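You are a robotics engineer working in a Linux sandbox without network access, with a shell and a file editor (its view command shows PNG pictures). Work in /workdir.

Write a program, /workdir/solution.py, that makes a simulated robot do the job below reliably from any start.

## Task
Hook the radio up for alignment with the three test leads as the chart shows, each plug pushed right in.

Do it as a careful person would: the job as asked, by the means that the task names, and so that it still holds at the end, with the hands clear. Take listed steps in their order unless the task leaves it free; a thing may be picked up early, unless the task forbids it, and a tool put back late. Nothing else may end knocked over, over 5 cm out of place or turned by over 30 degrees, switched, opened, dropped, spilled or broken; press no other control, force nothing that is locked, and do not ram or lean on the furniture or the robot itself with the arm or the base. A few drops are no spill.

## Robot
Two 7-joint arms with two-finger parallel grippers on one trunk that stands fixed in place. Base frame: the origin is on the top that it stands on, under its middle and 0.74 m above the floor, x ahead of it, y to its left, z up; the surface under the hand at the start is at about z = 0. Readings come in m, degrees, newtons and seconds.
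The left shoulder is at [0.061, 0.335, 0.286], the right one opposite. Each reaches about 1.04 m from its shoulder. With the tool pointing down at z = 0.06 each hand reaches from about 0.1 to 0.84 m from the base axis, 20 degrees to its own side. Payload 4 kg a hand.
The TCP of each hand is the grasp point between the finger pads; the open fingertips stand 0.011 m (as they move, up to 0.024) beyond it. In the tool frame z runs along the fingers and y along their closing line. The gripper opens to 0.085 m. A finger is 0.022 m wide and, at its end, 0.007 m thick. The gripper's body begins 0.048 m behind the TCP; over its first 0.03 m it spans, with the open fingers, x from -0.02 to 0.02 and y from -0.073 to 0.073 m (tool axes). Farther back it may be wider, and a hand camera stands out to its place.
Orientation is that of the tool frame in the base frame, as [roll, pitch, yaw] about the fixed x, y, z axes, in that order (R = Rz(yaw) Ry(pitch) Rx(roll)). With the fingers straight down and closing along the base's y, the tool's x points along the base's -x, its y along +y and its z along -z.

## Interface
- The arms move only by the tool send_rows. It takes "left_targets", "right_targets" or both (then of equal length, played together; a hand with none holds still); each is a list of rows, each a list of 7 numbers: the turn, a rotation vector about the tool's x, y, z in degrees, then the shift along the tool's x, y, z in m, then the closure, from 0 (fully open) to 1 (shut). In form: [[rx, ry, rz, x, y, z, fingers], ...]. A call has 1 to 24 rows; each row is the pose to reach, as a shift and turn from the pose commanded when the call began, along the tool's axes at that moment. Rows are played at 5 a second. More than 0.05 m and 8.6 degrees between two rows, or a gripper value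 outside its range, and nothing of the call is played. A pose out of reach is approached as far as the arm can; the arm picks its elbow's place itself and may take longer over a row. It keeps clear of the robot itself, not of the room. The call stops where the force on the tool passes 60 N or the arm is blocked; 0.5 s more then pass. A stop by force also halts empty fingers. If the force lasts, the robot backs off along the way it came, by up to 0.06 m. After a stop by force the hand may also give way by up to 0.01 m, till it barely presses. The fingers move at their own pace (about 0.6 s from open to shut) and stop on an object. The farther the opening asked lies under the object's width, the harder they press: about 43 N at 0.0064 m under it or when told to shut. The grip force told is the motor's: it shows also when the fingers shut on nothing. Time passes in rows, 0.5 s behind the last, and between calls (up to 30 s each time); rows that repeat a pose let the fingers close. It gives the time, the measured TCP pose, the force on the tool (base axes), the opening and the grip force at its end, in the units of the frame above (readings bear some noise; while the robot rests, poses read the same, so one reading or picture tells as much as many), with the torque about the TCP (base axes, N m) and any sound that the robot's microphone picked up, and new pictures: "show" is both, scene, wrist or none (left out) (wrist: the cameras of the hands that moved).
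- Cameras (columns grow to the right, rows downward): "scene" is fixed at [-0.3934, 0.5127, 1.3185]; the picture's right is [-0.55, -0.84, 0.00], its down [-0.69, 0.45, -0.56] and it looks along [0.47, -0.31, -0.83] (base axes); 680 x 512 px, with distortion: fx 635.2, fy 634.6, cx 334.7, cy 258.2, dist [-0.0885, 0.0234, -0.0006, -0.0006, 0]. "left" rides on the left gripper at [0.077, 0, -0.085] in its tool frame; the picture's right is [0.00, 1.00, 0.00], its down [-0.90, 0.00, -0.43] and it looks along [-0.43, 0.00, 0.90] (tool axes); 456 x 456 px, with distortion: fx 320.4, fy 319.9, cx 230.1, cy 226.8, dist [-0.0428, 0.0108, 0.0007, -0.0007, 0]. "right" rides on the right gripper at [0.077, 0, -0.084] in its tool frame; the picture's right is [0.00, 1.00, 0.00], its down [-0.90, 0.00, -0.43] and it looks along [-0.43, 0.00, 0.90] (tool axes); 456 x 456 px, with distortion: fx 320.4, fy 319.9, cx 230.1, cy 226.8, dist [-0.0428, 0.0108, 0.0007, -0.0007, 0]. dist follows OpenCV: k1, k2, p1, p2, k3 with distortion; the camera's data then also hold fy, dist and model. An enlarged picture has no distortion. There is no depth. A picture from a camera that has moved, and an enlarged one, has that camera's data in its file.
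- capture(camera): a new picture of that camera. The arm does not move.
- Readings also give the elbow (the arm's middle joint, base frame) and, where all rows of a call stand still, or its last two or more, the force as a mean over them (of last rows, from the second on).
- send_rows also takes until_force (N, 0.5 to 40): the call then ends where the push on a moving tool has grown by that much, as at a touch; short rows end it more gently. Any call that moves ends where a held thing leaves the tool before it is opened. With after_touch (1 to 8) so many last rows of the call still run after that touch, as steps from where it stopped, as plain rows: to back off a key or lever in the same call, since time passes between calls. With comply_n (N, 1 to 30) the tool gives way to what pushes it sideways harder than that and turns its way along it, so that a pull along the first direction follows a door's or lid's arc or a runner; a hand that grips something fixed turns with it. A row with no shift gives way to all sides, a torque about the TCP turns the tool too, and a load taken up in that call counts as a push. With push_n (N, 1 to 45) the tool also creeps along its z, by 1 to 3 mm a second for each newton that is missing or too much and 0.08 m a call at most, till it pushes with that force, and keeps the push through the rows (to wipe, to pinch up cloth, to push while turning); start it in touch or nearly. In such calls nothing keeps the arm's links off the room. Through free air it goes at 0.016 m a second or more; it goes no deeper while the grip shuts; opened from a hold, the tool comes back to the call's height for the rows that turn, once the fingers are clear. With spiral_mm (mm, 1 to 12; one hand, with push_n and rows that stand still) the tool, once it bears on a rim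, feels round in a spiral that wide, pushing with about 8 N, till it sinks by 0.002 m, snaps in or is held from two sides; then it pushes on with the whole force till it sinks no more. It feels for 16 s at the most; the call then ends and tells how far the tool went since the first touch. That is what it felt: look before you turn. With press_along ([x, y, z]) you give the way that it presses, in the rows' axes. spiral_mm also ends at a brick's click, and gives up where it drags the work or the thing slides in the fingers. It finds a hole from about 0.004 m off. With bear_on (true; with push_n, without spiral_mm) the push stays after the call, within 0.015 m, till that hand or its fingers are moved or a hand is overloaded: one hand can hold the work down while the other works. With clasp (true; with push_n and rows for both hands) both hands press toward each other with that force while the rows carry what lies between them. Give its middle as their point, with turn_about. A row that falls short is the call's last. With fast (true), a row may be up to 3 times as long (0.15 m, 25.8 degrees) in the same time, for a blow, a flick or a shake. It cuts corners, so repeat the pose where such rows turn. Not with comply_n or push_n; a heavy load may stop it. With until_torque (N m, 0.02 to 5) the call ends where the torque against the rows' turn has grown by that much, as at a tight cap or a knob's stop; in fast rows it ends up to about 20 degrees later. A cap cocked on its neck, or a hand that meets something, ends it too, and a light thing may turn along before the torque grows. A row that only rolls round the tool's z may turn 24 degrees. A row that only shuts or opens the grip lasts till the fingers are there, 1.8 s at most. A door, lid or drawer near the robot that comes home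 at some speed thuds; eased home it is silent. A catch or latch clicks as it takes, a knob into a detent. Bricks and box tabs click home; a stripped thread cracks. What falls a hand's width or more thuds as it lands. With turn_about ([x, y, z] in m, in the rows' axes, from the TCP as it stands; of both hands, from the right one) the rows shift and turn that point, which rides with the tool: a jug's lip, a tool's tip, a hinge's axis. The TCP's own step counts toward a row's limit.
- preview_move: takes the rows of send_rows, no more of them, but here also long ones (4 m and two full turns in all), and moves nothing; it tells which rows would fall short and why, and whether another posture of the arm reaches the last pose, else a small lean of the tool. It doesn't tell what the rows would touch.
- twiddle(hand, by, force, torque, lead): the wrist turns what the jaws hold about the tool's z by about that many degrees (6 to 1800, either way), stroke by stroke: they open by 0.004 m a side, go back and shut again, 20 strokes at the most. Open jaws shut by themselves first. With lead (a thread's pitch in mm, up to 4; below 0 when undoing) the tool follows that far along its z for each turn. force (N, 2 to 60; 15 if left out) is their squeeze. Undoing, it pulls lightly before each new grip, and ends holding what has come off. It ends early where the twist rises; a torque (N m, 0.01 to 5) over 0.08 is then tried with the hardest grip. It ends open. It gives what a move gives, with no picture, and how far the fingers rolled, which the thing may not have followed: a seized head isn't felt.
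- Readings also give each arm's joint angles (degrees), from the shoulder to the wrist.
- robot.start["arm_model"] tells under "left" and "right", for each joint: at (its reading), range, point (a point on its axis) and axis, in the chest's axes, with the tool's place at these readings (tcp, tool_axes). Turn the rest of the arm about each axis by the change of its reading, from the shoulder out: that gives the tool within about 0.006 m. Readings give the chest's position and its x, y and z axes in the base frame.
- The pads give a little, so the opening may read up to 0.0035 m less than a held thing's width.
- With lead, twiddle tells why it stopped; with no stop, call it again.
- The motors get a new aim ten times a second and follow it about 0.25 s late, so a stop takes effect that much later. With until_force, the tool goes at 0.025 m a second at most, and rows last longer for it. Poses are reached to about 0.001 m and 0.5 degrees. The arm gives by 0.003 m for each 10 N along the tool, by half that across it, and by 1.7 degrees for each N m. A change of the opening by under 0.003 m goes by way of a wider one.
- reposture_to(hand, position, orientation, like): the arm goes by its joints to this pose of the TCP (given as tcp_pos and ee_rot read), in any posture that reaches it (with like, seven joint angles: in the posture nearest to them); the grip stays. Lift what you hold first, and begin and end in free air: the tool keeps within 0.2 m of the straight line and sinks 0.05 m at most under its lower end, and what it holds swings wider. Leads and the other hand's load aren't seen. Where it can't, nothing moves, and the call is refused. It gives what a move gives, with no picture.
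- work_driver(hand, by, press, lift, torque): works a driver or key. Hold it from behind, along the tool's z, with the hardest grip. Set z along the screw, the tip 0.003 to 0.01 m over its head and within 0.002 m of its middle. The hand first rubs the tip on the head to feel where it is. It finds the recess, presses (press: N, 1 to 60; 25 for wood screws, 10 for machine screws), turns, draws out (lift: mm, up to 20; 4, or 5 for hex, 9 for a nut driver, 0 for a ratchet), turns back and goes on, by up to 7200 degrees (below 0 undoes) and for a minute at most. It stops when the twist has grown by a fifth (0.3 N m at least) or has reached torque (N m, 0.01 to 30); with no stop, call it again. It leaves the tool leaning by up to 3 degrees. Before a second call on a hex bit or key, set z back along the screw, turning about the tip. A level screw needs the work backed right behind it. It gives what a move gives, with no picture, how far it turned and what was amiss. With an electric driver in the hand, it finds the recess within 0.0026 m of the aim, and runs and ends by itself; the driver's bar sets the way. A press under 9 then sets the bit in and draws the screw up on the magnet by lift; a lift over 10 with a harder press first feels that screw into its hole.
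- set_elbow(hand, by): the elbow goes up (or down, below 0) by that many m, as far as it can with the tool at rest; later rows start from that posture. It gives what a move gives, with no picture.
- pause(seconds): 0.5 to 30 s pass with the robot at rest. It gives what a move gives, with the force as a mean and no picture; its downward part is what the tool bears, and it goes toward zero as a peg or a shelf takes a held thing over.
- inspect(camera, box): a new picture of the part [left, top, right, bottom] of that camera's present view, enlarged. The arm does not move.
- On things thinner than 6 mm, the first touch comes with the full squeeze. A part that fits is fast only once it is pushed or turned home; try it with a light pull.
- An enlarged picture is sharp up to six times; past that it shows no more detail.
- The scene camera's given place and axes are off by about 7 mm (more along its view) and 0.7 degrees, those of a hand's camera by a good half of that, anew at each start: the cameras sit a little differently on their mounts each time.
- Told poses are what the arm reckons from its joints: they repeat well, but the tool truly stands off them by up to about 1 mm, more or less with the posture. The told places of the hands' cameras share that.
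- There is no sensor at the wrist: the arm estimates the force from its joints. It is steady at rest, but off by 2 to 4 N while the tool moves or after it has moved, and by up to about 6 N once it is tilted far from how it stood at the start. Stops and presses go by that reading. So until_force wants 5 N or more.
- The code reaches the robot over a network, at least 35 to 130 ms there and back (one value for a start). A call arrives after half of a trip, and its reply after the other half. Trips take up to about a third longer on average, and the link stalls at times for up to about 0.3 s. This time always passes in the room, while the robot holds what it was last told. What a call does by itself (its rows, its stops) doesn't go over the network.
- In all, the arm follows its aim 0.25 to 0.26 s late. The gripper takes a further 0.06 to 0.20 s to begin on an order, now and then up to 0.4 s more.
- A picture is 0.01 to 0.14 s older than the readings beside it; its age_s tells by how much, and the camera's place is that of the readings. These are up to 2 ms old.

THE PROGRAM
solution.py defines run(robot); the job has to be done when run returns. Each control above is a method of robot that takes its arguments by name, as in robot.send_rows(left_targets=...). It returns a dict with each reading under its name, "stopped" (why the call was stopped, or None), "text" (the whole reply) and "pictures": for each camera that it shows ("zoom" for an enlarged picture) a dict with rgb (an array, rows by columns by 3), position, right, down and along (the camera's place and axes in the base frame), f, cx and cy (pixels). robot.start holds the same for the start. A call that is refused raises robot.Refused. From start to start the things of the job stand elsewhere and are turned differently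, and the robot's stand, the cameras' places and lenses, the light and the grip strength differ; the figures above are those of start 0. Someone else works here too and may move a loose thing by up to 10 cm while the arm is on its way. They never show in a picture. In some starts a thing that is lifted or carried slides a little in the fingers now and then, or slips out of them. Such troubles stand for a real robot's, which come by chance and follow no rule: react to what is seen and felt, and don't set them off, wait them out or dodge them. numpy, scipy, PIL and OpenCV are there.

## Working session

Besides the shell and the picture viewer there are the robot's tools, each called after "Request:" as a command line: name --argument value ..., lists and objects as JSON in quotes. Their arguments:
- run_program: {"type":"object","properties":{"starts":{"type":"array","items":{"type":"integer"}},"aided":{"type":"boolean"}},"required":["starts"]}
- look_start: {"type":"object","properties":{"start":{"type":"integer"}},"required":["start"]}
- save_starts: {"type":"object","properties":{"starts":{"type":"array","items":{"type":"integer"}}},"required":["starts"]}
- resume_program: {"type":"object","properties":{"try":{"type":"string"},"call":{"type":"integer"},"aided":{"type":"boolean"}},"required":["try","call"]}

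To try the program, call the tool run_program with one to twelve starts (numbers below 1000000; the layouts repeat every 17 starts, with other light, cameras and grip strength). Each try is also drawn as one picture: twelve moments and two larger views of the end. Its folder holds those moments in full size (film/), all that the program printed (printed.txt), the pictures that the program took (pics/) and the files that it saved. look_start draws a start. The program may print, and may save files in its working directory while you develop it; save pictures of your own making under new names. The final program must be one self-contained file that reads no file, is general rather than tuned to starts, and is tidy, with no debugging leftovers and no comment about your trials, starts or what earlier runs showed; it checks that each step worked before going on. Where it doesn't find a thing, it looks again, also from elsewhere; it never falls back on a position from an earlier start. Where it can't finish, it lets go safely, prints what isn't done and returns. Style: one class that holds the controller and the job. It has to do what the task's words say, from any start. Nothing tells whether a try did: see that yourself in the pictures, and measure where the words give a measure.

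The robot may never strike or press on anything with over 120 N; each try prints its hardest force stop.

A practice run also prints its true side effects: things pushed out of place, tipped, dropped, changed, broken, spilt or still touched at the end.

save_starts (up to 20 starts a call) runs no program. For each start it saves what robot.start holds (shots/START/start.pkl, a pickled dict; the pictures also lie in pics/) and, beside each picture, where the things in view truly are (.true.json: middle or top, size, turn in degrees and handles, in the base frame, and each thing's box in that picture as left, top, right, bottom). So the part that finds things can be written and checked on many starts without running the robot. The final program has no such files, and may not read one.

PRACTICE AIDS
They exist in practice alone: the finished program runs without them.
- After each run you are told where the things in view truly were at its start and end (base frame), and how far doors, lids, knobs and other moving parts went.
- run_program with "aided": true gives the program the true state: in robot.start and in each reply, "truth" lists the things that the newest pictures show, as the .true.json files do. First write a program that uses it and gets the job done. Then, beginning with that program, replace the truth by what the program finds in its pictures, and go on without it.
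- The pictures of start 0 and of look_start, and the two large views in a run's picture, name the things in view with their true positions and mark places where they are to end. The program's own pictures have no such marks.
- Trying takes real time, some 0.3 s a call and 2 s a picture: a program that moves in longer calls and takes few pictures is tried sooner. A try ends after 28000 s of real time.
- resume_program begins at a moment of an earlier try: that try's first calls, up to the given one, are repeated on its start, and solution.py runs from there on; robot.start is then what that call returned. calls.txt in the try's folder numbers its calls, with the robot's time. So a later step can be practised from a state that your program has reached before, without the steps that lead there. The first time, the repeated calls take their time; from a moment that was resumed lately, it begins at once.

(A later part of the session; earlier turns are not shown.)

```bash
cd /workdir && cat dev/p1*.py dev/p2*.py dev/p3*.py
```

```text
"""Hooks the radio up for alignment with the three test leads.

For each lead, one hand takes a plug off the bench with a slanted grip and lifts it until the other plug hangs
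free. The other hand takes that one in the air. Each hand then sets its plug over its socket by sight and pushes it
in until it snaps home. Lengths are in m, and angles in degrees unless they are rotation vectors.
"""
from collections import namedtuple
from contextlib import suppress
from functools import lru_cache
from itertools import product

import cv2
import numpy as np
from scipy.spatial.transform import Rotation, Slerp

HANDS = ("left", "right")
OTHER = {"left": "right", "right": "left"}
SIDE = {"left": 1.0, "right": -1.0}
AHEAD, LEFT, UP = np.eye(3)

JOINT_MARGIN = 5.0
WOUND_WRIST = 45.0  # past this roll, the wrist has too little room left for the turns of plugging in
FINGERTIP = 0.024
FULL_OPENING = 0.085
PLUG_OPENING = 0.034

# Instruments: place along the board (to the left), width and paint.
INSTRUMENTS = {"generator": (0.2675, 0.15, (60, 110, 140)), "radio": (0.0875, 0.18, (230, 218, 175)),
               "meter": (-0.1075, 0.18, (150, 150, 153)), "speaker": (-0.2775, 0.13, (135, 75, 45))}
# Sockets: their instrument, and their place to the left of its middle.
SOCKETS = {"AF OUT": ("generator", 0.0375), "RF OUT": ("generator", -0.0375),
           "AERIAL": ("radio", 0.06), "PICK-UP": ("radio", 0.0), "SPEAKER": ("radio", -0.06),
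           "3 OHM": ("meter", 0.06), "15 OHM": ("meter", 0.0), "OUT": ("meter", -0.06), "IN": ("speaker", 0.0)}
# What the chart shows: for each lead, the socket at its left end and at its right end.
CHART = {"red": {"left": "RF OUT", "right": "AERIAL"}, "yellow": {"left": "SPEAKER", "right": "15 OHM"},
         "blue": {"left": "OUT", "right": "IN"}}
PANEL_HEIGHT, PANEL_DEPTH, SOCKET_ROW, SOCKET_RADIUS = 0.068, 0.13, -0.04, 0.011
CHART_WIDTH, CHART_LENGTH, CHART_LEAN = 0.42, 0.305, 30.0
WHITE, BLACK = (230, 228, 222), (55, 55, 57)

BODY_WIDTH, BODY_LENGTH, BOOT_LENGTH = 0.014, 0.032, 0.010
PIN_LENGTH = {"red": 0.0095, "yellow": 0.030, "blue": 0.030}
PIN_RADIUS = {"red": 0.00275, "yellow": 0.0032, "blue": 0.0032}
LEAD_PAINT = {"red": (215, 45, 40), "yellow": (235, 195, 40), "blue": (35, 70, 205)}
HUES = {"red": (1.0, 13.0), "yellow": (47.0, 20.0), "blue": (232.0, 17.0)}
SLANTS, STEEP_SLANTS = (30, 35, 40, 45), (60, 75, 90, 110, 130)
NO_ROLL = np.array([1, 1, 1, 1, 1, 0])
GRIP_DOUBT = (0.004, 0.001, 0.004, 0.015, 0.15, 0.1)
LYING_DOUBT = (0.0001, 0.01, 0.01, 0.2, 0.003, 0.05)
FREE_DOUBT = (0.015, 0.015, 0.015, 0.1, 0.1, 0.3)
GRIP_FIT = 0.4
LEAD_SPAN = 0.26
HANG_HEIGHT, HANG_DROP = 0.53, 0.335

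Plug = namedtuple("Plug", "centre top across along")
View = namedtuple("View", "rgb position axes focal centre")
Sight = namedtuple("Sight", "view shade outline")
Aim = namedtuple("Aim", "mouth from_two_sides")
# A pose for the tool, with the places that it goes on to and the change of its slant on the way to the last one.
Goal = namedtuple("Goal", "position axes cost then wound_cost pivot", defaults=(0.0, (), 0.0, 0.0))


class Setback(Exception):
    """A step did not work out."""


class Shortfall(Setback):
    """An arm did not get to a pose, though nothing stopped it."""


class NotFound(Setback):
    """No plug that can be gripped was seen from any place."""


def unit(v):
    v = np.asarray(v, float)
    return v / np.maximum(np.linalg.norm(v, axis=-1, keepdims=True), 1e-12)


def norm(v):
    return np.linalg.norm(v, axis=-1)


def turn(rotvec):
    """Rotation matrix of a rotation vector in radians."""
    return Rotation.from_rotvec(rotvec).as_matrix()


def heading(degrees):
    """Level unit vector that is turned by that much from straight ahead."""
    return np.array([np.cos(np.radians(degrees)), np.sin(np.radians(degrees)), 0.0])


def slanted_axes(along, side, slant):
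    """Tool axes for a plug that points `along`, with the hand `slant` degrees off its axis toward `side`."""
    side = unit(side - along * (side @ along))
    s, c = np.sin(np.radians(slant)), np.cos(np.radians(slant))
    z, x = along * c - side * s, along * s + side * c
    return np.column_stack([x, np.cross(z, x), z])


def pivoted(axes, changes):
    """Tool axes after each of these changes of the slant."""
    return axes @ turn(np.outer(np.radians(changes), -LEFT))


# ---------------------------------------------------------------- arm model

def arm_frames(arm, q):
    """TCP, tool axes, joint places and joint axes for rows of joint angles."""
    q = np.atleast_2d(q)
    angle = np.radians(q - arm["at"])[:, :, None, None]
    steps = np.eye(3) + np.sin(angle) * arm["cross"] + (1 - np.cos(angle)) * (arm["cross"] @ arm["cross"])
    axes = np.broadcast_to(np.eye(3), (len(q), 3, 3))
    place = np.broadcast_to(arm["point"][0], (len(q), 3))
    places, pivots = [], []
    for i in range(7):
        places.append(place)
        pivots.append(axes @ arm["axis"][i])
        axes = axes @ steps[:, i]
        place = place + axes @ (arm["point"][i + 1] - arm["point"][i])
    return place, axes @ arm["tool"], np.stack(places, 1), np.stack(pivots, 1)


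def arm_solve(arm, position, axes, q, rounds=40):
    """Joint angles near each row of q that reach the pose, and which rows got there."""
    q = np.array(np.atleast_2d(q), float)
    for _ in range(rounds):
        tcp, tool, places, pivots = arm_frames(arm, q)
        twist = Rotation.from_matrix(axes @ tool.transpose(0, 2, 1)).as_rotvec()
        error = np.hstack([position - tcp, 0.3 * twist])
        reached = norm(error) < 2e-4
        if reached.all():
            break
        jt = np.concatenate([np.cross(pivots, tcp[:, None] - places), 0.3 * pivots], 2)
        pull = np.linalg.solve(jt.transpose(0, 2, 1) @ jt + 1e-4 * np.eye(6), error[..., None])
        step = np.degrees(jt @ pull)[..., 0]
        q += step * np.minimum(1, 25 / (np.abs(step).max(1, keepdims=True) + 1e-9))
    return q, reached


def joint_room(arm, q):
    """Degrees that are left to the nearest joint limit."""
    return np.minimum(q - arm["range"][:, 0], arm["range"][:, 1] - q).min(-1)


def read_arm(start, hand):
    model = start["arm_model"][hand]
    axis = unit(model["axis"])
    u, _, vt = np.linalg.svd(np.array(model["tool_axes"]).T)
    return {"at": np.array(model["at"]), "range": np.array(model["range"]), "axis": axis, "tool": u @ vt,
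            "point": np.vstack([model["point"], model["tcp"]]) + start["chest position"],
            "cross": np.cross(np.eye(3), axis[:, None])}


def arm_postures(arm, position, axes, near, rng, seeds):
    """Postures for each of several poses: the joint angles, and the pose that each row reaches."""
    which = np.repeat(np.arange(len(position)), seeds)
    q = rng.uniform(arm["range"][:, 0], arm["range"][:, 1], (len(which), 7))
    q[::seeds] = near
    q, reached = arm_solve(arm, position[which], axes[which], q, 30)
    q, which = q[reached], which[reached]
    if not len(q):
        return q, which
    q = np.vstack([q, q * [1, -1, 1, 1, 1, 1, 1] + [180, 0, 180, 0, 0, 0, 0]])
    q = np.vstack([q, q * [1, 1, 1, 1, 1, -1, 1] + [0, 0, 0, 0, 180, 0, 180]])
    which = np.tile(which, 4)
    q, reached = arm_solve(arm, position[which], axes[which], q, 5)
    q = (q + 180) % 360 - 180
    reached &= (joint_room(arm, q) > JOINT_MARGIN) & (np.abs(q[:, [2, 4]]) < 120).all(1) & (q[:, 5] > 0)
    return q[reached], which[reached]


def arm_follow(arm, q, positions, axes):
    """Postures that the arm takes along paths of poses (paths by steps), and which paths it can follow."""
    q = np.broadcast_to(q, (len(positions), 7))
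    limit = np.minimum(JOINT_MARGIN, joint_room(arm, q) - 1)
    track, followed = [], np.ones(len(q), bool)
    for k in range(positions.shape[1]):
        after, reached = arm_solve(arm, positions[:, k], axes[:, k], q, 4)
        followed &= reached & (np.abs(after - q).max(1) < 20) & (joint_room(arm, after) > limit)
        track.append(after)
        q = after
    return np.stack(track, 1), followed


def tool_balls(opening):
    """Balls (x, y, z, radius) in the tool frame that cover wrist, cameras, gripper and fingers."""
    half = opening / 2
    reach = FINGERTIP - 0.013 * (opening / FULL_OPENING) ** 2
    balls = [(0, 0, z, 0.05) for z in (-0.26, -0.22, -0.18, -0.145)]
    balls += [(0, 0, -0.112, 0.047), (0.083, 0, -0.098, 0.027), (0.055, 0, -0.152, 0.03)]
    for s in (-1, 1):
        balls += [(0.055, s * 0.03, -0.152, 0.03), (0, s * 0.02, -0.078, 0.028), (0, s * 0.05, -0.075, 0.027),
                  (0, s * (0.03 + half / 2), -0.045, 0.025), (0, s * (half + 0.012), reach - 0.045, 0.017),
                  (0, s * (half + 0.006), reach - 0.024, 0.012)]
        balls += [(x, s * (half + 0.004), reach - 0.004, 0.004) for x in (-0.007, 0.007)]
    return np.array(balls)


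def arm_balls(arm, q, tool):
    """Centres and radii of balls that cover the arm: 5 of the column, 6 upper arm, 6 forearm, then the tool."""
    tcp, axes, places, _ = arm_frames(arm, q)
    shoulder, elbow, wrist = places[:, 1:2], places[:, 3:4], places[:, 5:6]
    share = np.linspace(0, 1, 7)[1:, None]
    column = shoulder - UP * np.linspace(0.25, 0, 5)[:, None]
    centres = np.concatenate([column, shoulder + share * (elbow - shoulder), elbow + share * (wrist - elbow),
                              tcp[:, None] + tool[:, :3] @ axes.transpose(0, 2, 1)], 1)
    radii = np.r_[[0.055] * 4, 0.07, [0.06] * 5, 0.075, [0.055] * 5, 0.06, tool[:, 3]]
    return centres.astype(np.float32), radii.astype(np.float32)


def ball_gap(centres, radii, other_centres, other_radii):
    """Least gap between two sets of balls, for each posture."""
    squared = ((centres ** 2).sum(-1)[..., None] + (other_centres ** 2).sum(-1)[..., None, :]
               - 2 * centres @ np.swapaxes(other_centres, -1, -2))
    return ((np.sqrt(np.maximum(squared, 0)) - other_radii).min(-1) - radii).min(-1)


def box(low, high, origin=np.zeros(3), axes=np.eye(3)):
    """A box between two corners of a frame, as its middle, axes and half sizes."""
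    low, high = np.array(low, float), np.array(high, float)
    return origin + axes @ (low + high) / 2, axes, np.abs(high - low) / 2


def box_distance(points, boxes):
    """Distance of points from the nearest box; below zero inside."""
    flat = np.ascontiguousarray(np.reshape(points, (-1, 3)).T, np.float32)
    nearest = np.full(flat.shape[1], np.inf, np.float32)
    for middle, axes, half in boxes:
        out = np.abs(np.float32(axes.T) @ flat - np.float32(axes.T @ middle)[:, None]) - np.float32(half)[:, None]
        distance = np.sqrt((np.maximum(out, 0) ** 2).sum(0)) + np.minimum(out.max(0), 0)
        nearest = np.minimum(nearest, distance)
    return nearest.reshape(np.shape(points)[:-1])


def place_frame(place):
    """Origin and axes of a place (x, y, turn) on the bench."""
    return np.array([place[0], place[1], 0.0]), turn(UP * np.radians(place[2]))


def placed(place, points):
    origin, axes = place_frame(place)
    return origin + points @ axes.T


def chart_frame(place):
    """Origin (middle of the lower edge) and axes of the leaning chart."""
    origin, axes = place_frame(place)
    return origin, axes @ turn(LEFT * np.radians(CHART_LEAN))


def plug_axes(plug):
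    return np.column_stack(plug[1:])


def carried(plug, origin, axes):
    """A plug that is given in a frame, in the frame that holds that one."""
    return Plug(origin + axes @ plug.centre, *(axes @ plug_axes(plug)).T)


def moved(plug, change):
    """The plug after a shift and a turn, both in its own axes."""
    return carried(Plug(change[:3], *turn(change[3:6]).T), plug.centre, plug_axes(plug))


def plug_at(centre, along, roll=0.0):
    """A plug with a flat on top, or rolled from that about its axis."""
    return Plug(centre, *(slanted_axes(along, UP + 1e-3 * AHEAD, 0) @ turn(UP * np.radians(roll))).T)


def is_lying(plug):
    return abs(plug.along[2]) < 0.35


def crowding(plug, points):
    """How many of the points are where the fingers come down and close on a lying plug."""
    local = (points - plug.centre) @ plug_axes(plug_at(plug.centre, plug.along))
    return np.count_nonzero((np.abs(local[:, 1]) < 0.025) & (np.abs(local[:, 2] + 0.004) < 0.016))


def grip_place(slant, depth):
    """Middle of the plug's body in the tool frame, its axis `depth` inside the foremost corner of the pads."""
    s, c = np.sin(np.radians(slant)), np.cos(np.radians(slant))
    corner = np.array([-0.011 * np.clip((90 - slant) / 25, -1, 1), 0, FINGERTIP])
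    return corner + depth * np.array([c, 0, -s]) + 0.003 * np.array([s, 0, c])


def finger_drop(axes):
    """How far the lowest corner of the shut fingertips is under the TCP."""
    return abs(axes[2, 0]) * 0.011 - axes[2, 2] * FINGERTIP


def grip_slant(grip):
    return np.degrees(np.arctan2(grip.along[0], grip.along[2]))


# ---------------------------------------------------------------- pictures

def picture_axes(picture):
    return np.column_stack([picture["right"], picture["down"], picture["along"]])


def project(view, points):
    local = (points - view.position) @ view.axes
    return view.centre + view.focal * local[..., :2] / np.maximum(local[..., 2:], 1e-3)


def sight_line(view, pixel):
    return unit(view.axes @ np.r_[(pixel - view.centre) / view.focal, 1])


def scale_at(view, point):
    """Pixels for each metre at that point."""
    return view.focal / max((point - view.position) @ view.axes[:, 2], 0.03)


def sample(image, pixels):
    """Values of a picture at rows of pixels; NaN outside it."""
    return cv2.remap(image, np.float32(pixels), None, cv2.INTER_LINEAR, borderValue=(np.nan,) * 3)


def tint(view, colour):
    """How much each pixel has the lead's colour, from 0 to 1."""
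    hue, saturation, value = cv2.split(cv2.cvtColor(cv2.GaussianBlur(view.rgb, (0, 0), 0.9), cv2.COLOR_RGB2HSV))
    middle, spread = HUES[colour]
    off = ((hue - middle + 180) % 360 - 180) / spread
    return np.clip((saturation * value / (value + 8) - 0.2) / 0.6, 0, 1) / (1 + off ** 4)


def gloom(view):
    """How dark and grey each pixel is, as sockets and fingers are."""
    _, saturation, value = cv2.split(cv2.cvtColor(cv2.GaussianBlur(view.rgb, (0, 0), 0.9), cv2.COLOR_RGB2HSV))
    return -np.log(value + 8) - saturation * value / (value + 8)


def grid(*ranges):
    return np.stack(np.meshgrid(*ranges, indexing="ij"), -1).reshape(-1, len(ranges))


def around(reach, step):
    return np.arange(-reach, reach + step / 2, step)


def ring(radius, count, height=0.0):
    angles = (np.arange(count) + 0.5) * 2 * np.pi / count
    return np.column_stack([radius * np.cos(angles), radius * np.sin(angles), np.full(count, height)])


def outline(view, corners, part=slice(None), count=80):
    """Points round the outline of a convex part, as weights of the corners, and their normals in the picture."""
    pixels, one = project(view, corners[part]), np.eye(len(corners))[part]
    hull = cv2.convexHull(np.float32(pixels), returnPoints=False).ravel()
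< truncated lines 354-404 >
...ners)
    pixels = project(sight.view, weights @ corners + shifts[:, None])
    step = slack * scale_at(sight.view, corners[0]) * normals
    fall = sample(sight.shade, pixels - step) - sample(sight.shade, pixels + step)
    return np.clip(np.nan_to_num(fall) / 0.3, -1, 1).mean(1)


def trace(sight, corners, reach):
    """Edges of the shade within `reach` pixels of a body's outline: weights, normals, and pixels (NaN for none)."""
    weights, normals = sight.outline(sight.view, corners)
    pixels = project(sight.view, weights @ corners)
    steps = np.arange(-int(reach) - 2, int(reach) + 3)
    profile = sample(sight.shade, pixels[:, None] + steps[:, None] * normals[:, None])
    fall = np.nan_to_num(profile[:, :-4] - profile[:, 4:]) * (1 - 0.4 * (steps[2:-2] / reach) ** 2)
    pixels = pixels + steps[2:-2][fall.argmax(1), None] * normals
    colours = sample(sight.view.rgb, pixels[:, None] + np.linspace(-3, 3, 13)[:, None] * normals[:, None])
    colours -= colours[:, -1:]
    inside = (colours * colours[:, :1]).sum(2) / ((colours[:, :1] ** 2).sum(2) + 1e-6)
    fine = inside.sum(1) / 2 - 3.25
    fine[(fall.max(1) < 0.1) | (np.abs(fine) > 2.5)] = np.nan
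    return weights, normals, pixels + fine[:, None] * normals


def fit_outlines(sights, bodies, doubt, reach, first=None):
    """Fits numbers so that the outlines of bodies lie on edges.

    `bodies` gives for these numbers the corners of one body for each sight. The numbers are zero to within their
    doubt, and the edges are within `reach` at first. Returns the numbers and, for each sight, the share of the
    outline that lies on an edge.
    """
    def misses(numbers):
        return [np.nan_to_num(((project(sight.view, weights @ corners) - pixels) * normals).sum(1), nan=99.0)
                for sight, corners, (weights, normals, pixels) in zip(sights, bodies(numbers * doubt), edges)]

    doubt = np.asarray(doubt, float)
    numbers = np.zeros(len(doubt)) if first is None else first / doubt
    for share in (1, 1, 0.6, 0.4, 0.2, 0.1, 0, 0):
        shapes = bodies(numbers * doubt)
        reaches = [3 + share * reach * scale_at(sight.view, corners[0]) for sight, corners in zip(sights, shapes)]
        edges = list(map(trace, sights, shapes, reaches))
        slack = np.concatenate([np.full(len(edge[0]), pixels / 4) for edge, pixels in zip(edges, reaches)])
        miss, step = np.concatenate(misses(numbers)), np.zeros(len(doubt))
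        slopes = np.array([np.concatenate(misses(numbers + 0.01 * one)) - miss for one in np.eye(len(doubt))]) / 0.01
        for _ in range(5):
            weighted = slopes / (slack * (1 + ((miss + step @ slopes) / (2 * slack)) ** 2)) ** 2
            step = -np.linalg.solve(weighted @ slopes.T + np.eye(len(doubt)), weighted @ miss + numbers)
        numbers = numbers + step
    return numbers * doubt, np.array([np.exp(-(miss / 1.2) ** 2).mean() for miss in misses(numbers)])


def see_fingers(view, tcp, axes):
    """How far off their true place (tool axes) the wide open fingertips appear; None if they are not seen well."""
    edge = np.array([(-10.7, 0, -35), (-10.7, 0, -3.3), (-9.7, 0, -1), (-7.4, 0, 0), (7.4, 0, 0), (9.7, 0, -1),
                     (9.7, 6, -1)]) / 1000 + [0, FULL_OPENING / 2, 0.011]
    fingers, sight = [tcp + (edge * [1, side, 1]) @ axes.T for side in (-1, 1)], Sight(view, gloom(view), outline)
    shifts = grid(around(0.011, 0.001), around(0.011, 0.001), around(0.021, 0.0015)) @ view.axes.T
    first = shifts[sum(outline_scores(sight, finger, shifts) for finger in fingers).argmax()]
    roll = np.outer([-1, 1], view.axes[:, 1])[:, None]
    numbers, shares = fit_outlines([sight] * 2, lambda numbers: fingers + numbers[:3] + numbers[3] * roll,
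                                   [0.005, 0.005, 0.005, 0.0005], 0.0005, np.r_[first, 0])
    return numbers[:3] @ axes if shares.min() > 0.25 else None


def socket_corners(mouth):
    return mouth + ring(SOCKET_RADIUS, 40)


def see_socket(view, mouth, reach):
    """Where on the panel the socket near `mouth` appears; None if it is not seen well."""
    sight, shifts = Sight(view, gloom(view), outline), grid(around(reach, 0.001), around(reach, 0.001), [0.0])
    corners = socket_corners(mouth)
    first = shifts[outline_scores(sight, corners, shifts).argmax()]
    shift, shares = fit_outlines([sight], lambda shift: [corners + shift], [0.01, 0.01, 0.0002], 0.001, first)
    return mouth + shift if shares[0] > 0.3 else None


def panel_patches(name, shift=0.0):
    """Coloured patches (middle, half sizes, colour) of an instrument's panel, `shift` to the left."""
    _, width, paint = INSTRUMENTS[name]
    patches = [(0, 0, PANEL_DEPTH / 2, width / 2, paint)]
    patches += [(SOCKET_ROW, y, 0.0098, 0.0098, BLACK) for owner, y in SOCKETS.values() if owner == name]
    if name == "speaker":
        patches += [(0.018, 0, 0.022, 0.022, BLACK)]
    else:
        patches += [(0.024, 0.017, 0.02, 0.042, WHITE), (0.025, 0.031 - width / 2, 0.011, 0.011, BLACK)]
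    return [((x, y + shift, PANEL_HEIGHT), (a, b, 0), colour) for x, y, a, b, colour in patches]


def chart_patches():
    """Coloured patches of the chart, in its own frame."""
    patches = [(0, CHART_LENGTH / 2, CHART_WIDTH / 2, CHART_LENGTH / 2, WHITE)]
    for height, (colour, ends) in zip((0.23, 0.165, 0.1), CHART.items()):
        patches += [(0, height - 0.009, 0.064, 0.005, LEAD_PAINT[colour])]
        patches += [(0.131 * SIDE[end], height, 0.067, 0.028, INSTRUMENTS[SOCKETS[name][0]][2])
                    for end, name in ends.items()]
    return [((0, y, z), (0, a, b), colour) for y, z, a, b, colour in patches]


def tone(rgb):
    """Colours on a scale on which the light only adds, and on which hue counts for more than brightness."""
    logs = np.log(np.float32(rgb) + 25)
    return logs - 0.6 * logs.mean(-1, keepdims=True)


def likeness(views, points, colours, places, blur):
    """For each place (x, y, turn) of the points, how well they match their colours, and the share of them in view."""
    spun = np.exp(1j * np.radians(places[:, 2:])) * (points[:, 0] + 1j * points[:, 1])
    points = np.stack(np.broadcast_arrays(places[:, :1] + spun.real, places[:, 1:2] + spun.imag, points[:, 2]), -1)
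    total, count = 0.0, 1e-9
    for view in views:
        soft = cv2.GaussianBlur(tone(view.rgb), (0, 0), blur * view.focal / norm(points.mean((0, 1)) - view.position))
        down, right = (np.indices(soft.shape[:2]) - view.centre[::-1, None, None]) / view.focal
        soft[(down > 0.53) | ((down > 0.1) & (np.abs(right) > 0.29))] = np.nan  # the gripper's part of the picture
        seen = sample(soft, project(view, points))
        there = np.isfinite(seen)
        number = there.sum(1, keepdims=True)
        a, b = [np.where(there, values, np.float32(0)) for values in (seen, tone(colours))]
        a, b = [(values - values.sum(1, keepdims=True) / np.float32(number + 1e-6)) * there for values in (a, b)]
        match = (a * b).sum((1, 2)) / np.sqrt((a * a).sum((1, 2)) * (b * b).sum((1, 2)) + 0.1)
        total, count = total + match * number[:, 0, 0], count + number[:, 0, 0]
    return total / count, count / len(colours)


def locate(views, patches, place, reach, lean=0.0):
    """The place (x, y, turn) within reach of the given one at which the patches show, and their likeness there."""
    middles, halves, paints = map(np.array, zip(*patches))
    points = np.random.default_rng(0).uniform((middles - halves).min(0), (middles + halves).max(0), (1500, 3))
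    inside = (np.abs(points[:, None] - middles) < halves + 1e-6).all(2)
    colours = paints[::-1][inside[:, ::-1].argmax(1)][inside.any(1)]
    points = points[inside.any(1)] @ turn(LEFT * np.radians(lean)).T
    for step, count in ((0.015, 200), (0.005, 600), (0.0015, 1500)):
        steps = step * np.array([1, 1, 200])
        places = place + grid(*map(around, reach, steps))
        match, share = likeness(views, points[:count], colours[:count], places, step / 2.5)
        best = np.argmax(match * share / (share + 0.15))
        place, reach = places[best], steps * 4 / 3
    return place, match[best] * min(1.0, share[best] / 0.5)


def plug_body(colour, plug, change=np.zeros(6)):
    """Corners of a plug after a small change of its pose."""
    plug = moved(plug, change)
    return plug.centre + plug_corners(colour) @ plug_axes(plug).T


def blobs(view, colour, distance):
    """Pixels in the middle of patches of the lead's colour that are as thick as a plug, the most marked first."""
    shrink = min(1.0, 1000 * distance / view.focal)
    shade, light = [cv2.resize(image, None, fx=shrink, fy=shrink, interpolation=cv2.INTER_AREA)
                    for image in (tint(view, colour), view.rgb.max(2))]
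    scale = shrink * view.focal / distance
    thin, wide = [cv2.getStructuringElement(cv2.MORPH_ELLIPSE, (int(size * scale) | 1,) * 2) for size in (0.0085, 0.04)]
    glints = cv2.morphologyEx(shade, cv2.MORPH_CLOSE, thin)  # a face that mirrors the light has no colour
    shade = np.where(light > 220, glints, np.maximum(shade, 0.7 * glints))
    thick = cv2.morphologyEx(shade, cv2.MORPH_OPEN, thin) - cv2.morphologyEx(shade, cv2.MORPH_OPEN, wide)
    found = []
    for level in (0.6, 0.45, 0.33, 0.22, 0.15):
        _, labels, sizes, middles = cv2.connectedComponentsWithStats(np.uint8(thick > level))
        areas = sizes[:, 4] / (scale ** 2 * BODY_WIDTH * BODY_LENGTH)
        taken = {0, *(labels[int(y), int(x)] for x, y in found)}
        found += [middles[k] for k in np.argsort(np.abs(areas - 1)) if k not in taken and 0.25 < areas[k] < 3.5]
    return [(middle + 0.5) / shrink - 0.5 for middle in found]


def boot_sign(sight, plug):
    """Above zero where the black boot and the cable show behind the plug rather than in front of it."""
    steps = BODY_LENGTH / 2 + np.array([0.004, 0.006, 0.008, 0.013, 0.015, 0.017])
    pixels = project(sight.view, plug.centre + np.outer([-1, 1], steps)[..., None] * plug.along)
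    signs = np.hstack([-0.5 * np.log(sample(sight.view.rgb, pixels[:, :3]).max(2) + 8),
                       sample(sight.shade, pixels[:, 3:])])
    return np.nan_to_num(signs[0] - signs[1]).sum() / 3


def see_plug(view, colour, guesses, doubt):
    """The plug that fits the view best among those near the guesses, and how well it fits (0 to 1)."""
    sights, tried, fits = plug_sights(view, colour), [], []
    shifts = grid(around(0.012, 0.002), around(0.012, 0.002), [0.0])
    if doubt is not LYING_DOUBT:
        shifts = shifts @ view.axes.T
    for guess in guesses:
        scores = outline_scores(sights[0], plug_body(colour, guess), shifts, 0.002)
        guess = guess._replace(centre=guess.centre + shifts[scores.argmax()])
        tried.append((scores.max() + 0.3 * np.tanh(2 * boot_sign(sights[0], guess)), guess))
    for _, guess in sorted(tried, key=lambda entry: -entry[0])[:6]:
        change, _ = fit_outlines(sights[:1], lambda change: [plug_body(colour, guess, change)], doubt, 0.003)
        change, shares = fit_outlines(sights, lambda change: [plug_body(colour, guess, change)] * 2, doubt, 0.0015,
                                      change)
        plug = moved(guess, change)
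        fits.append((plug, shares @ [0.75, 0.25] * (boot_sign(sights[0], plug) > 0.1)))
    return max(fits, key=lambda fit: fit[1])


def see_clutter(view, plug):
    """Points round a lying plug where a cable or another plug shows."""
    local = grid([0.0], around(0.05, 0.002), around(0.07, 0.002))
    own = np.abs(local[:, 1]) < np.where(local[:, 2] < BODY_LENGTH / 2 + 0.006, 0.0095, 0.005)
    points = plug.centre + local[~own] @ plug_axes(plug_at(plug.centre, plug.along)).T
    wide = np.ones((int(0.04 * scale_at(view, plug.centre)),) * 2)
    shade = np.max([cv2.morphologyEx(tint(view, colour), cv2.MORPH_TOPHAT, wide) for colour in HUES], 0)
    return points[sample(shade, project(view, points)[None])[0] > 0.5]


def front_outline(view, corners):
    """The outline of a plug's front end. Farther back, the pads mirror its colour."""
    weights, normals = plug_outline(view, corners)
    front = (weights @ plug_corners("red"))[:, 2] > 0.009
    return weights[front], normals[front]


def boot_outline(view, corners):
    """The edge between a plug's rear face and its black boot."""
    weights, normals = outline(view, corners, slice(32, 48))
    rim = weights[:, 32:40].sum(1) > 0.999
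    return weights[rim], -normals[rim]


def gripped_sights(view, colour):
    body, creases = plug_sights(view, colour)
    light = np.log(cv2.GaussianBlur(view.rgb, (0, 0), 0.9).max(2) + 8)
    return [body._replace(outline=front_outline), Sight(view, light + body.shade / 2, boot_outline), creases]


def see_gripped(view, colour, plug):
    """The plug between the fingers, which may have slid and swivelled, the roll of its flats, and how well it fits."""
    def body(change, roll):
        return plug_body(colour, moved(plug, change * NO_ROLL), np.r_[np.zeros(5), roll + change[5]])

    sights, fits = gripped_sights(view, colour), []
    shifts = grid(around(0.005, 0.005), around(0.003, 0.0005), around(0.012, 0.0005))
    for swivel, roll in [*product((0.0, -0.15, 0.15), (0.0, -0.25, 0.25)), (-0.4, 0.0), (0.4, 0.0)]:
        corners = body(np.array([0, 0, 0, 0, swivel, 0]), roll)
        scores = sum(outline_scores(sight, corners, shifts @ plug_axes(plug).T) for sight in sights[:2])
        change, shares = fit_outlines(sights, lambda change: [body(change, roll)] * 3, GRIP_DOUBT, 0.0015,
                                      np.r_[shifts[np.argmax(scores - 8 * norm(shifts))], 0, swivel, 0])
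        fits.append((moved(plug, change * NO_ROLL), roll + change[5], shares.mean() - 0.1 * abs(change[4])))
    return max(fits, key=lambda fit: fit[2])


def see_over_socket(own, side, colour, plug, roll, mouth):
    """Refines a gripped plug and the socket under it with a view from the side, whose own place is less sure.

    None where the cable or a finger hides too much in that view.
    """
    def bodies(numbers):
        body = plug_body(colour, moved(plug, numbers[:6] * NO_ROLL), np.r_[np.zeros(5), roll + numbers[5]])
        shapes = [body] * 3 + [socket_corners(mouth + numbers[6:9])]
        return shapes + [corners + numbers[9:] for corners in shapes]

    sights = [sight for view in (own, side)
              for sight in (*gripped_sights(view, colour), Sight(view, gloom(view), outline))]
    shifts = grid(around(0.009, 0.0005), around(0.009, 0.0005), [0.0]) @ side.axes.T
    shift = shifts[np.argmax(outline_scores(sights[-1], socket_corners(mouth), shifts) - 25 * norm(shifts))]
    numbers, shares = fit_outlines(sights, bodies, [*GRIP_DOUBT, 0.003, 0.003, 0.001, 0.003, 0.003, 0.003], 0.002,
                                   np.r_[np.zeros(9), shift])
    front, boot, _, socket = shares[4:]
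    if front + boot < 1 or socket < 0.4 or norm(numbers[:3]) > 0.005:
        return None
    return moved(plug, numbers[:6] * NO_ROLL), mouth + numbers[6:9]
```

```bash
cd /workdir && cat dev/p5_see.py; cat dev/debug.py; cat dev/rep.py dev/pk.py
```

```text
    # ------------------------------------------------------------ looking

    def look(self, hand, target=None, span=0.11):
        """A view from the hand's camera: all that it sees, or enlarged to about `span` round the target."""
        tcp, axes = self.pose(hand)
        place, camera = self.mounts[hand]
        lens = self.robot.start["pictures"][hand]
        view = View(None, tcp + axes @ place, axes @ camera, lens["f"], np.array([lens["cx"], lens["cy"]]))
        size = side = len(lens["rgb"])
        left = top = 0
        if target is not None:
            side = int(np.clip(span * scale_at(view, target), size / 6, size))
            left, top = np.clip(project(view, target) - side / 2, 0, size - side).astype(int).tolist()
        picture = self.robot.inspect(camera=hand, box=[left, top, left + side, top + side])["pictures"]["zoom"]
        return View(np.float32(picture["rgb"]), view.position, picture_axes(picture), picture["f"],
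                    np.array([picture["cx"], picture["cy"]]))

    def survey(self):
        """Finds how each camera truly sits on its hand, then the row of instruments and the chart."""
        row = [patch for name, (shift, _, _) in INSTRUMENTS.items() for patch in panel_patches(name, shift)]
        views, checked = [], set()
        for x, y, way in ((0.24, 0.18, 180), (0.28, 0.3, 150), (0.18, 0.22, 100), (0.3, 0.18, 180)):
            for hand in HANDS:
                target = np.array([x, SIDE[hand] * y, PANEL_HEIGHT])
                self.travel(hand, [self.view_goal(hand, target, slanted_axes(-UP, heading(SIDE[hand] * (way - less)), lean),
                                                  0.42, less / 20) for less, lean in product((0, 15, 30), (5, 15))],
                            "look over the bench")
                view, (place, camera) = self.look(hand), self.mounts[hand]
                error = see_fingers(view, *self.pose(hand))
                if error is not None:
                    checked.add(hand)
                    self.mounts[hand] = place - error, camera
                    views.append(view._replace(position=view.position - self.pose(hand)[1] @ error))
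            if len(checked) < len(HANDS):
                continue
            board, match = locate(views, row, np.array([0.27, 0, 0]), (0.135, 0.27, 15))
            if match < 0.6:
                continue
            self.board = board
            self.places = {name: np.r_[placed(board, shift * LEFT)[:2], board[2]]
                           for name, (shift, _, _) in INSTRUMENTS.items()}
            chart, match = locate(views, chart_patches(), np.r_[placed(board, 0.16 * AHEAD)[:2], board[2]],
                                  (0.09, 0.3, 21), CHART_LEAN)
            if match > 0.55:
                self.chart = chart
                return
        if self.board is None:
            raise Setback("the instruments are not found")

    def follow_instrument(self, hand, name):
        """Checks that the instrument of that socket still stands where it did, and notes its new place if not."""
        instrument = SOCKETS[name][0]
        views, patches, place = [self.look(hand)], panel_patches(instrument), self.places[instrument]
        if locate(views, patches, place, (0, 0, 0))[1] < 0.4:
            place, match = locate(views, patches, place, (0.12, 0.12, 30))
            if match > 0.7:
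                self.places[instrument] = place

    def rest_place(self, start, line):
        """Where the middle of a plug that comes along a line meets the bench or what stands on it."""
        points = start + np.outer(np.arange(0.05, 1.2, 0.0005), line)
        return points[np.argmax(box_distance(points, self.obstacles()) < BODY_WIDTH / 2 + 0.00025)]

    def resting_plug(self, view, line):
        """The loose plug on that line of sight, whether it lies flat or askew; None if there is none."""
        spot = self.rest_place(view.position, line)
        plug, fit = see_plug(view, self.colour, [plug_at(spot, heading(way)) for way in range(0, 360, 10)], LYING_DOUBT)
        if fit < 0.65:
            guesses = [plug_at(spot + depth * line, heading(way) * np.cos(dip) - UP * np.sin(dip)) for depth, dip, way
                       in product((-0.03, 0.01), (-0.4, 0.0, 0.4, 0.8, 1.25), range(0, 360, 15))]
            askew, better = see_plug(view, self.colour, guesses, FREE_DOUBT)
            if better - 0.1 > fit and box_distance(askew.centre, self.obstacles()) > 0:
                plug, fit = askew, better - 0.1
        seated = any(norm(plug.centre - self.socket(name)) < 0.025 and plug.along[2] < -0.8 for name in self.seated)
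        return plug if fit > 0.45 and not seated else None

    def search(self):
        """Looks over the bench from one place after another, and yields the loose plugs of the lead seen from each."""
        spots = [placed(self.board, np.array([x, side * y, 0.0])) for x, y in ((0.03, 0.48), (-0.05, 0.2), (0.2, 0.45))
                 for side in ((1, -1) if self.socket(CHART[self.colour]["left"])[1] > self.board[1] else (-1, 1))]
        spots.append(placed(self.board, -0.08 * AHEAD))
        if self.colour in self.last_seen:
            spots.insert(0, self.last_seen[self.colour] * [1, 1, 0])
        for spot in spots:
            hand = "left" if spot[1] > 0 else "right"
            self.park(OTHER[hand])
            self.set_opening(hand, FULL_OPENING)
            goals = [self.view_goal(hand, spot, slanted_axes(-UP, heading(way), lean), 0.45,
                                    abs(lean + 15) / 10 + 3 * abs(aside) + self.rng.random() / 2, aside)
                     for way, lean, aside in product(range(0, 360, 30), (-15, 0, 15), (-0.25, 0, 0.25))]
            try:
                self.travel(hand, goals, f"look for the {self.colour} lead")
            except Setback:
                continue
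            view, plugs = self.look(hand), []
            for pixel in blobs(view, self.colour, 0.42)[:8]:
                line = sight_line(view, pixel)
                plug = self.resting_plug(self.look(hand, self.rest_place(view.position, line)), line)
                if plug is not None and all(norm(plug.centre - known.centre) > 0.01 for known in plugs):
                    plugs.append(plug)
                if len(plugs) == len(self.empty_sockets()):
                    break
            if plugs:
                self.last_seen[self.colour] = plugs[0].centre
                yield plugs

    def lines_near(self, view, target):
        """Lines of sight to the patches of the lead's colour that are most marked and nearest to the target."""
        distance = (target - view.position) @ view.axes[:, 2]
        lines = [sight_line(view, pixel) for pixel in blobs(view, self.colour, distance)]
        costs = [0.015 * rank + norm(np.cross(line, target - view.position)) for rank, line in enumerate(lines)]
        return [lines[k] for k in np.argsort(costs)[:3]]

    def look_again(self, hand, plug):
        """The resting plug as the hand sees it from close by."""
        view = self.look(hand, plug.centre)
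        for line in [unit(plug.centre - view.position), *self.lines_near(view, plug.centre)]:
            plug = self.resting_plug(view, line)
            if plug is not None:
                return plug
        raise Setback(f"the {self.colour} plug is not where it was")

    def plug_in_air(self, view, guess):
        """The plug that points more or less down near the guess; None if there is none."""
        distances = norm(guess.centre - view.position) * np.linspace(0.8, 1.25, 7)
        tilted = np.vstack([-UP, unit(ring(0.45, 8, -1.0)), unit(ring(1.1, 14, -1.0))])
        for line in self.lines_near(view, guess.centre):
            centres = view.position + np.outer(distances, line)
            alike = [plug_at(centre, guess.along, roll) for centre, roll in product(centres, (0, 15, 30))]
            plug, fit = see_plug(view, self.colour, alike, FREE_DOUBT)
            if fit < 0.65:
                askew = [plug_at(*pose) for pose in product(centres[::2], tilted)]
                plug, fit = max((plug, fit), see_plug(view, self.colour, askew, FREE_DOUBT), key=lambda seen: seen[1])
            if fit > 0.4:
                return plug
        return None

    def hanging_plug(self, hand, guess, span, sway):
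        """The plug that hangs near the guess, once it moves by less than `sway` from one look to the next."""
        track, misses = [], 0
        for pause in (0, 0.5, 0, 1.9) * 8:
            view = self.look(hand, guess.centre, span)
            plug = self.plug_in_air(view, guess)
            misses = misses + 1 if plug is None else 0
            if misses > 2:
                raise Setback(f"no {self.colour} plug is seen hanging")
            if plug is not None:
                track = [*track[-2:], plug.centre]
                guess = plug._replace(centre=np.mean(track, 0))
                if len(track) == 3 and (np.ptp(track @ view.axes, axis=0) < sway * np.array([1, 1, 3])).all():
                    return guess
            if pause:
                self.wait(pause)
        raise Setback(f"the hanging {self.colour} plug does not come to rest")

    def sight_plug(self, hand, name, before=None):
        """Looks at the held plug over its socket, and notes how it sits in the hand.

        Returns the aim: the socket's mouth as that hand sees it. Where the look is poorer than the one before, the
        aim of that one stands.
        """
        plug = self.held_plug(hand)
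        target = (plug.centre + self.socket(name)) / 2 + 0.01 * UP
        own = self.look(hand, target)
        plug, roll, fit = see_gripped(own, self.colour, plug)
        mouth = see_socket(own, self.socket(name), 0.012)
        if fit < GRIP_FIT or mouth is None:
            return None
        refined = see_over_socket(own, self.look(OTHER[hand], target), self.colour, plug, roll, mouth)
        if not refined and before and before.from_two_sides and norm(mouth - before.mouth) < 0.003:
            return before
        plug, mouth = refined or (plug, mouth)
        self.note_held(hand, plug)
        return Aim(mouth, bool(refined))

    def sight_grip(self, hand):
        """Looks how the plug sits in the fingers now, and tells whether it is seen there."""
        if not self.has_body(hand):
            return False
        plug = self.held_plug(hand)
        plug, _, fit = see_gripped(self.look(hand, plug.centre, 0.09), self.colour, plug)
        if fit > GRIP_FIT:
            self.note_held(hand, plug)
        return fit > GRIP_FIT


import builtins, pickle, time
def log(*a):
    with open('log.txt','a') as f: builtins.print(*a,file=f)
def print(*a): log(*a); builtins.print(*a)
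np.set_printoptions(suppress=True,precision=3,linewidth=200)
def _wrap(name,show):
    f=globals()[name]
    def g(*a,**k):
        r=f(*a,**k); log('     ',name,show(r,*a)); return r
    globals()[name]=g
_mm=lambda v:(v*1000).round(1)
_wrap('see_fingers',lambda r,*a:r if r is None else _mm(r))
_wrap('locate',lambda r,*a:f'{r[0]} {r[1]:.2f}')
_wrap('see_plug',lambda r,*a:f'{_mm(r[0].centre)} {r[0].along.round(2)} {r[1]:.2f}')
_wrap('see_gripped',lambda r,v,c,p:f'{_mm((r[0].centre-p.centre)@plug_axes(p))} sw {np.degrees(r[0].along@p.top):.1f} {r[2]:.2f}')
_wrap('see_socket',lambda r,v,m,*a:r if r is None else _mm(r-m))
_wrap('see_over_socket',lambda r,o,s,c,p,_,m:r and f'd {_mm((r[0].centre-p.centre)@plug_axes(p))} sw {np.degrees(r[0].along@p.top):.1f} tip {_mm((r[0].centre+r[0].along*(.016+PIN_LENGTH[c])-r[1])@plug_axes(p))}')
LIMIT=900
class Cut(Exception): pass
class Spy:
    def __init__(s,r): s.r=r; s.n=0; s.start=r.start; s.Refused=r.Refused; s.truth=None; s.wall={}
    def __getattr__(s,k):
        def f(**a):
            s.n+=1
            t0=time.time()
            try: rep=getattr(s.r,k)(**a); w=s.wall.setdefault(k,[0,0]); w[0]+=1; w[1]=round(w[1]+time.time()-t0,1)
            except s.Refused as e: log('   ! refused',k,str(e)[:150]); raise
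            if k=='inspect': s.truth=rep.get('truth')
            elif 'heard' in rep['text'] or rep['stopped']: log('   !',s.n,rep['time'],rep['stopped'],rep.get('heard'),rep['left_width'],rep['right_width'])
            if k=='send_rows' and ('short' in rep['text'] or 'reach' in rep['text']): log('   ! text',s.n,[l[:200] for l in rep['text'].splitlines() if 'short' in l or 'reach' in l])
            if k=='send_rows' and max(norm(np.array(rep[h+'_ft_force'])) for h in HANDS)>9: log('    F',s.n,rep['left_ft_force'],rep['right_ft_force'])
            if rep.get('time',0)>LIMIT: raise Cut
            return rep
        return f
class Debug(HookUp):
    def look(s,hand,target=None,span=.11):
        import sys
        v=super().look(hand,target,span); tag=sys._getframe(1).f_code.co_name
        pickle.dump(dict(view=tuple(v._replace(rgb=np.uint8(v.rgb))),truth=s.robot.truth,cam=hand,colour=s.colour,places=s.places,board=s.board,chart=s.chart,mounts=s.mounts,seated=s.seated,opening=s.opening,held={h:None if g is None else tuple(g) for h,g in s.held.items()},target=target,st={k:v for k,v in s.state.items() if k.startswith(('left','right','time'))}),open(f'd{s.robot.n:03d}_{tag}_{hand}.pkl','wb'))
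        log('    look',s.robot.n,tag,hand,[(t['centre'],t['tilt']) for t in s.robot.truth or [] if t['name']==f'{s.colour} plug'] if target is not None else '')
        return v
    def travel(s,hand,goals,what):
        t=time.process_time(); n=s.robot.n; g=super().travel(hand,goals,what); A=s.pose(hand)[1]
        log(f"  #{n} {s.state['time']} {hand} {what} {s.pose(hand)[0]} way {SIDE[hand]*np.degrees(np.arctan2(A[1,0],A[0,0])):.0f} q {s.joints(hand).round().astype(int)} w {s.width(hand)} cpu {time.process_time()-t:.1f}"); return g
    def push_home(s,hand,mouth):
        r=super().push_home(hand,mouth); log('   push',r,_mm(s.held_plug(hand).centre-mouth)); return r
    def feel(s,hand,p,*a):
        r=super().feel(hand,p,*a); log('   feel',_mm(s.pose(hand)[0]-p),s.force(hand)); return r
    def note_held(s,hand,plug):
        super().note_held(hand,plug); g=s.held[hand]; log('      held',hand,f'slant {grip_slant(g):.1f}',_mm((g.centre-grip_place(grip_slant(g),0))@plug_axes(g)))
    def next_step(s,k):
        log(f' STEP after call {s.robot.n}',s.colour); pickle.dump({k:getattr(s,k) for k in ('opening','mounts','board','chart','places','seated','colour','last_seen')}|{'first':{'arm_model':s.robot.start['arm_model'],'pictures':{h:{**s.robot.start['pictures'][h],'rgb':[0]*456} for h in HANDS}},'held':{h:None if g is None else tuple(g) for h,g in s.held.items()}},open(f's{s.robot.n:03d}.pkl','wb'))
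        if k>6: raise Cut
        return super().next_step(k)
def resumed(robot,path):
    import re
    first=pickle.load(open('/workdir/shots/0/start.pkl','rb')); d=pickle.load(open('/workdir/runs/'+path,'rb'))
    spy=Spy(robot); spy.start={**first,**d.pop('first',{}),**{k:v for k,v in robot.start.items() if k!='pictures'}}; spy.n=int(re.findall(r'\d+',path)[-1])
    s=Debug(spy); s.__dict__.update(d); s.held={h:None if g is None else Plug(*g) for h,g in s.held.items()}
    return s
def run(robot):
    t=time.time(); s=Debug(Spy(robot))
    try: s.run()
    except Cut: print('CUT')
    except Exception:
        import traceback; log(traceback.format_exc()); print('CRASH')
    log('wall',round(time.time()-t),s.robot.wall,'cpu',time.process_time())
def _send(s,hand,shifts,*a,**k):
    r=HookUp.send(s,hand,shifts,*a,**k)
    if 'push_n' in k: log('   drew',_mm(shifts[-1]),s.pose(hand)[0],s.force(hand))
    return r
Debug.send=_send
import sys
ARGS=sys.argv[1:]; sys.argv=['x']+[a for a in ARGS if a=='-v']
exec(open('/workdir/dev/mock.py').read())
def replay(f):
    d=pickle.load(open(f,'rb')); k=K(M(0)); k.note=[]
    for n in ('colour','places','board','chart','mounts','seated','opening'): setattr(k,n,d[n])
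    k.held={h:g and Plug(*g) for h,g in d['held'].items()}; k.state.update(d['st']); k.robot.st.update(d['st']); return k
import sys,pickle,numpy as np,cv2
out,nc,sz=sys.argv[1],int(sys.argv[2]),int(sys.argv[3])
ims=[]
for f in sys.argv[4:]:
    d=pickle.load(open(f,'rb')); im=cv2.resize(np.ascontiguousarray(d['view'][0][...,::-1]),(sz,sz),interpolation=cv2.INTER_AREA)
    cv2.putText(im,f.split('/')[-1][:-4],(3,12),0,.4,(255,255,255),1); ims.append(im)
while len(ims)%nc: ims.append(ims[0]*0)
cv2.imwrite(out,np.vstack([np.hstack(ims[i:i+nc]) for i in range(0,len(ims),nc)]))
```

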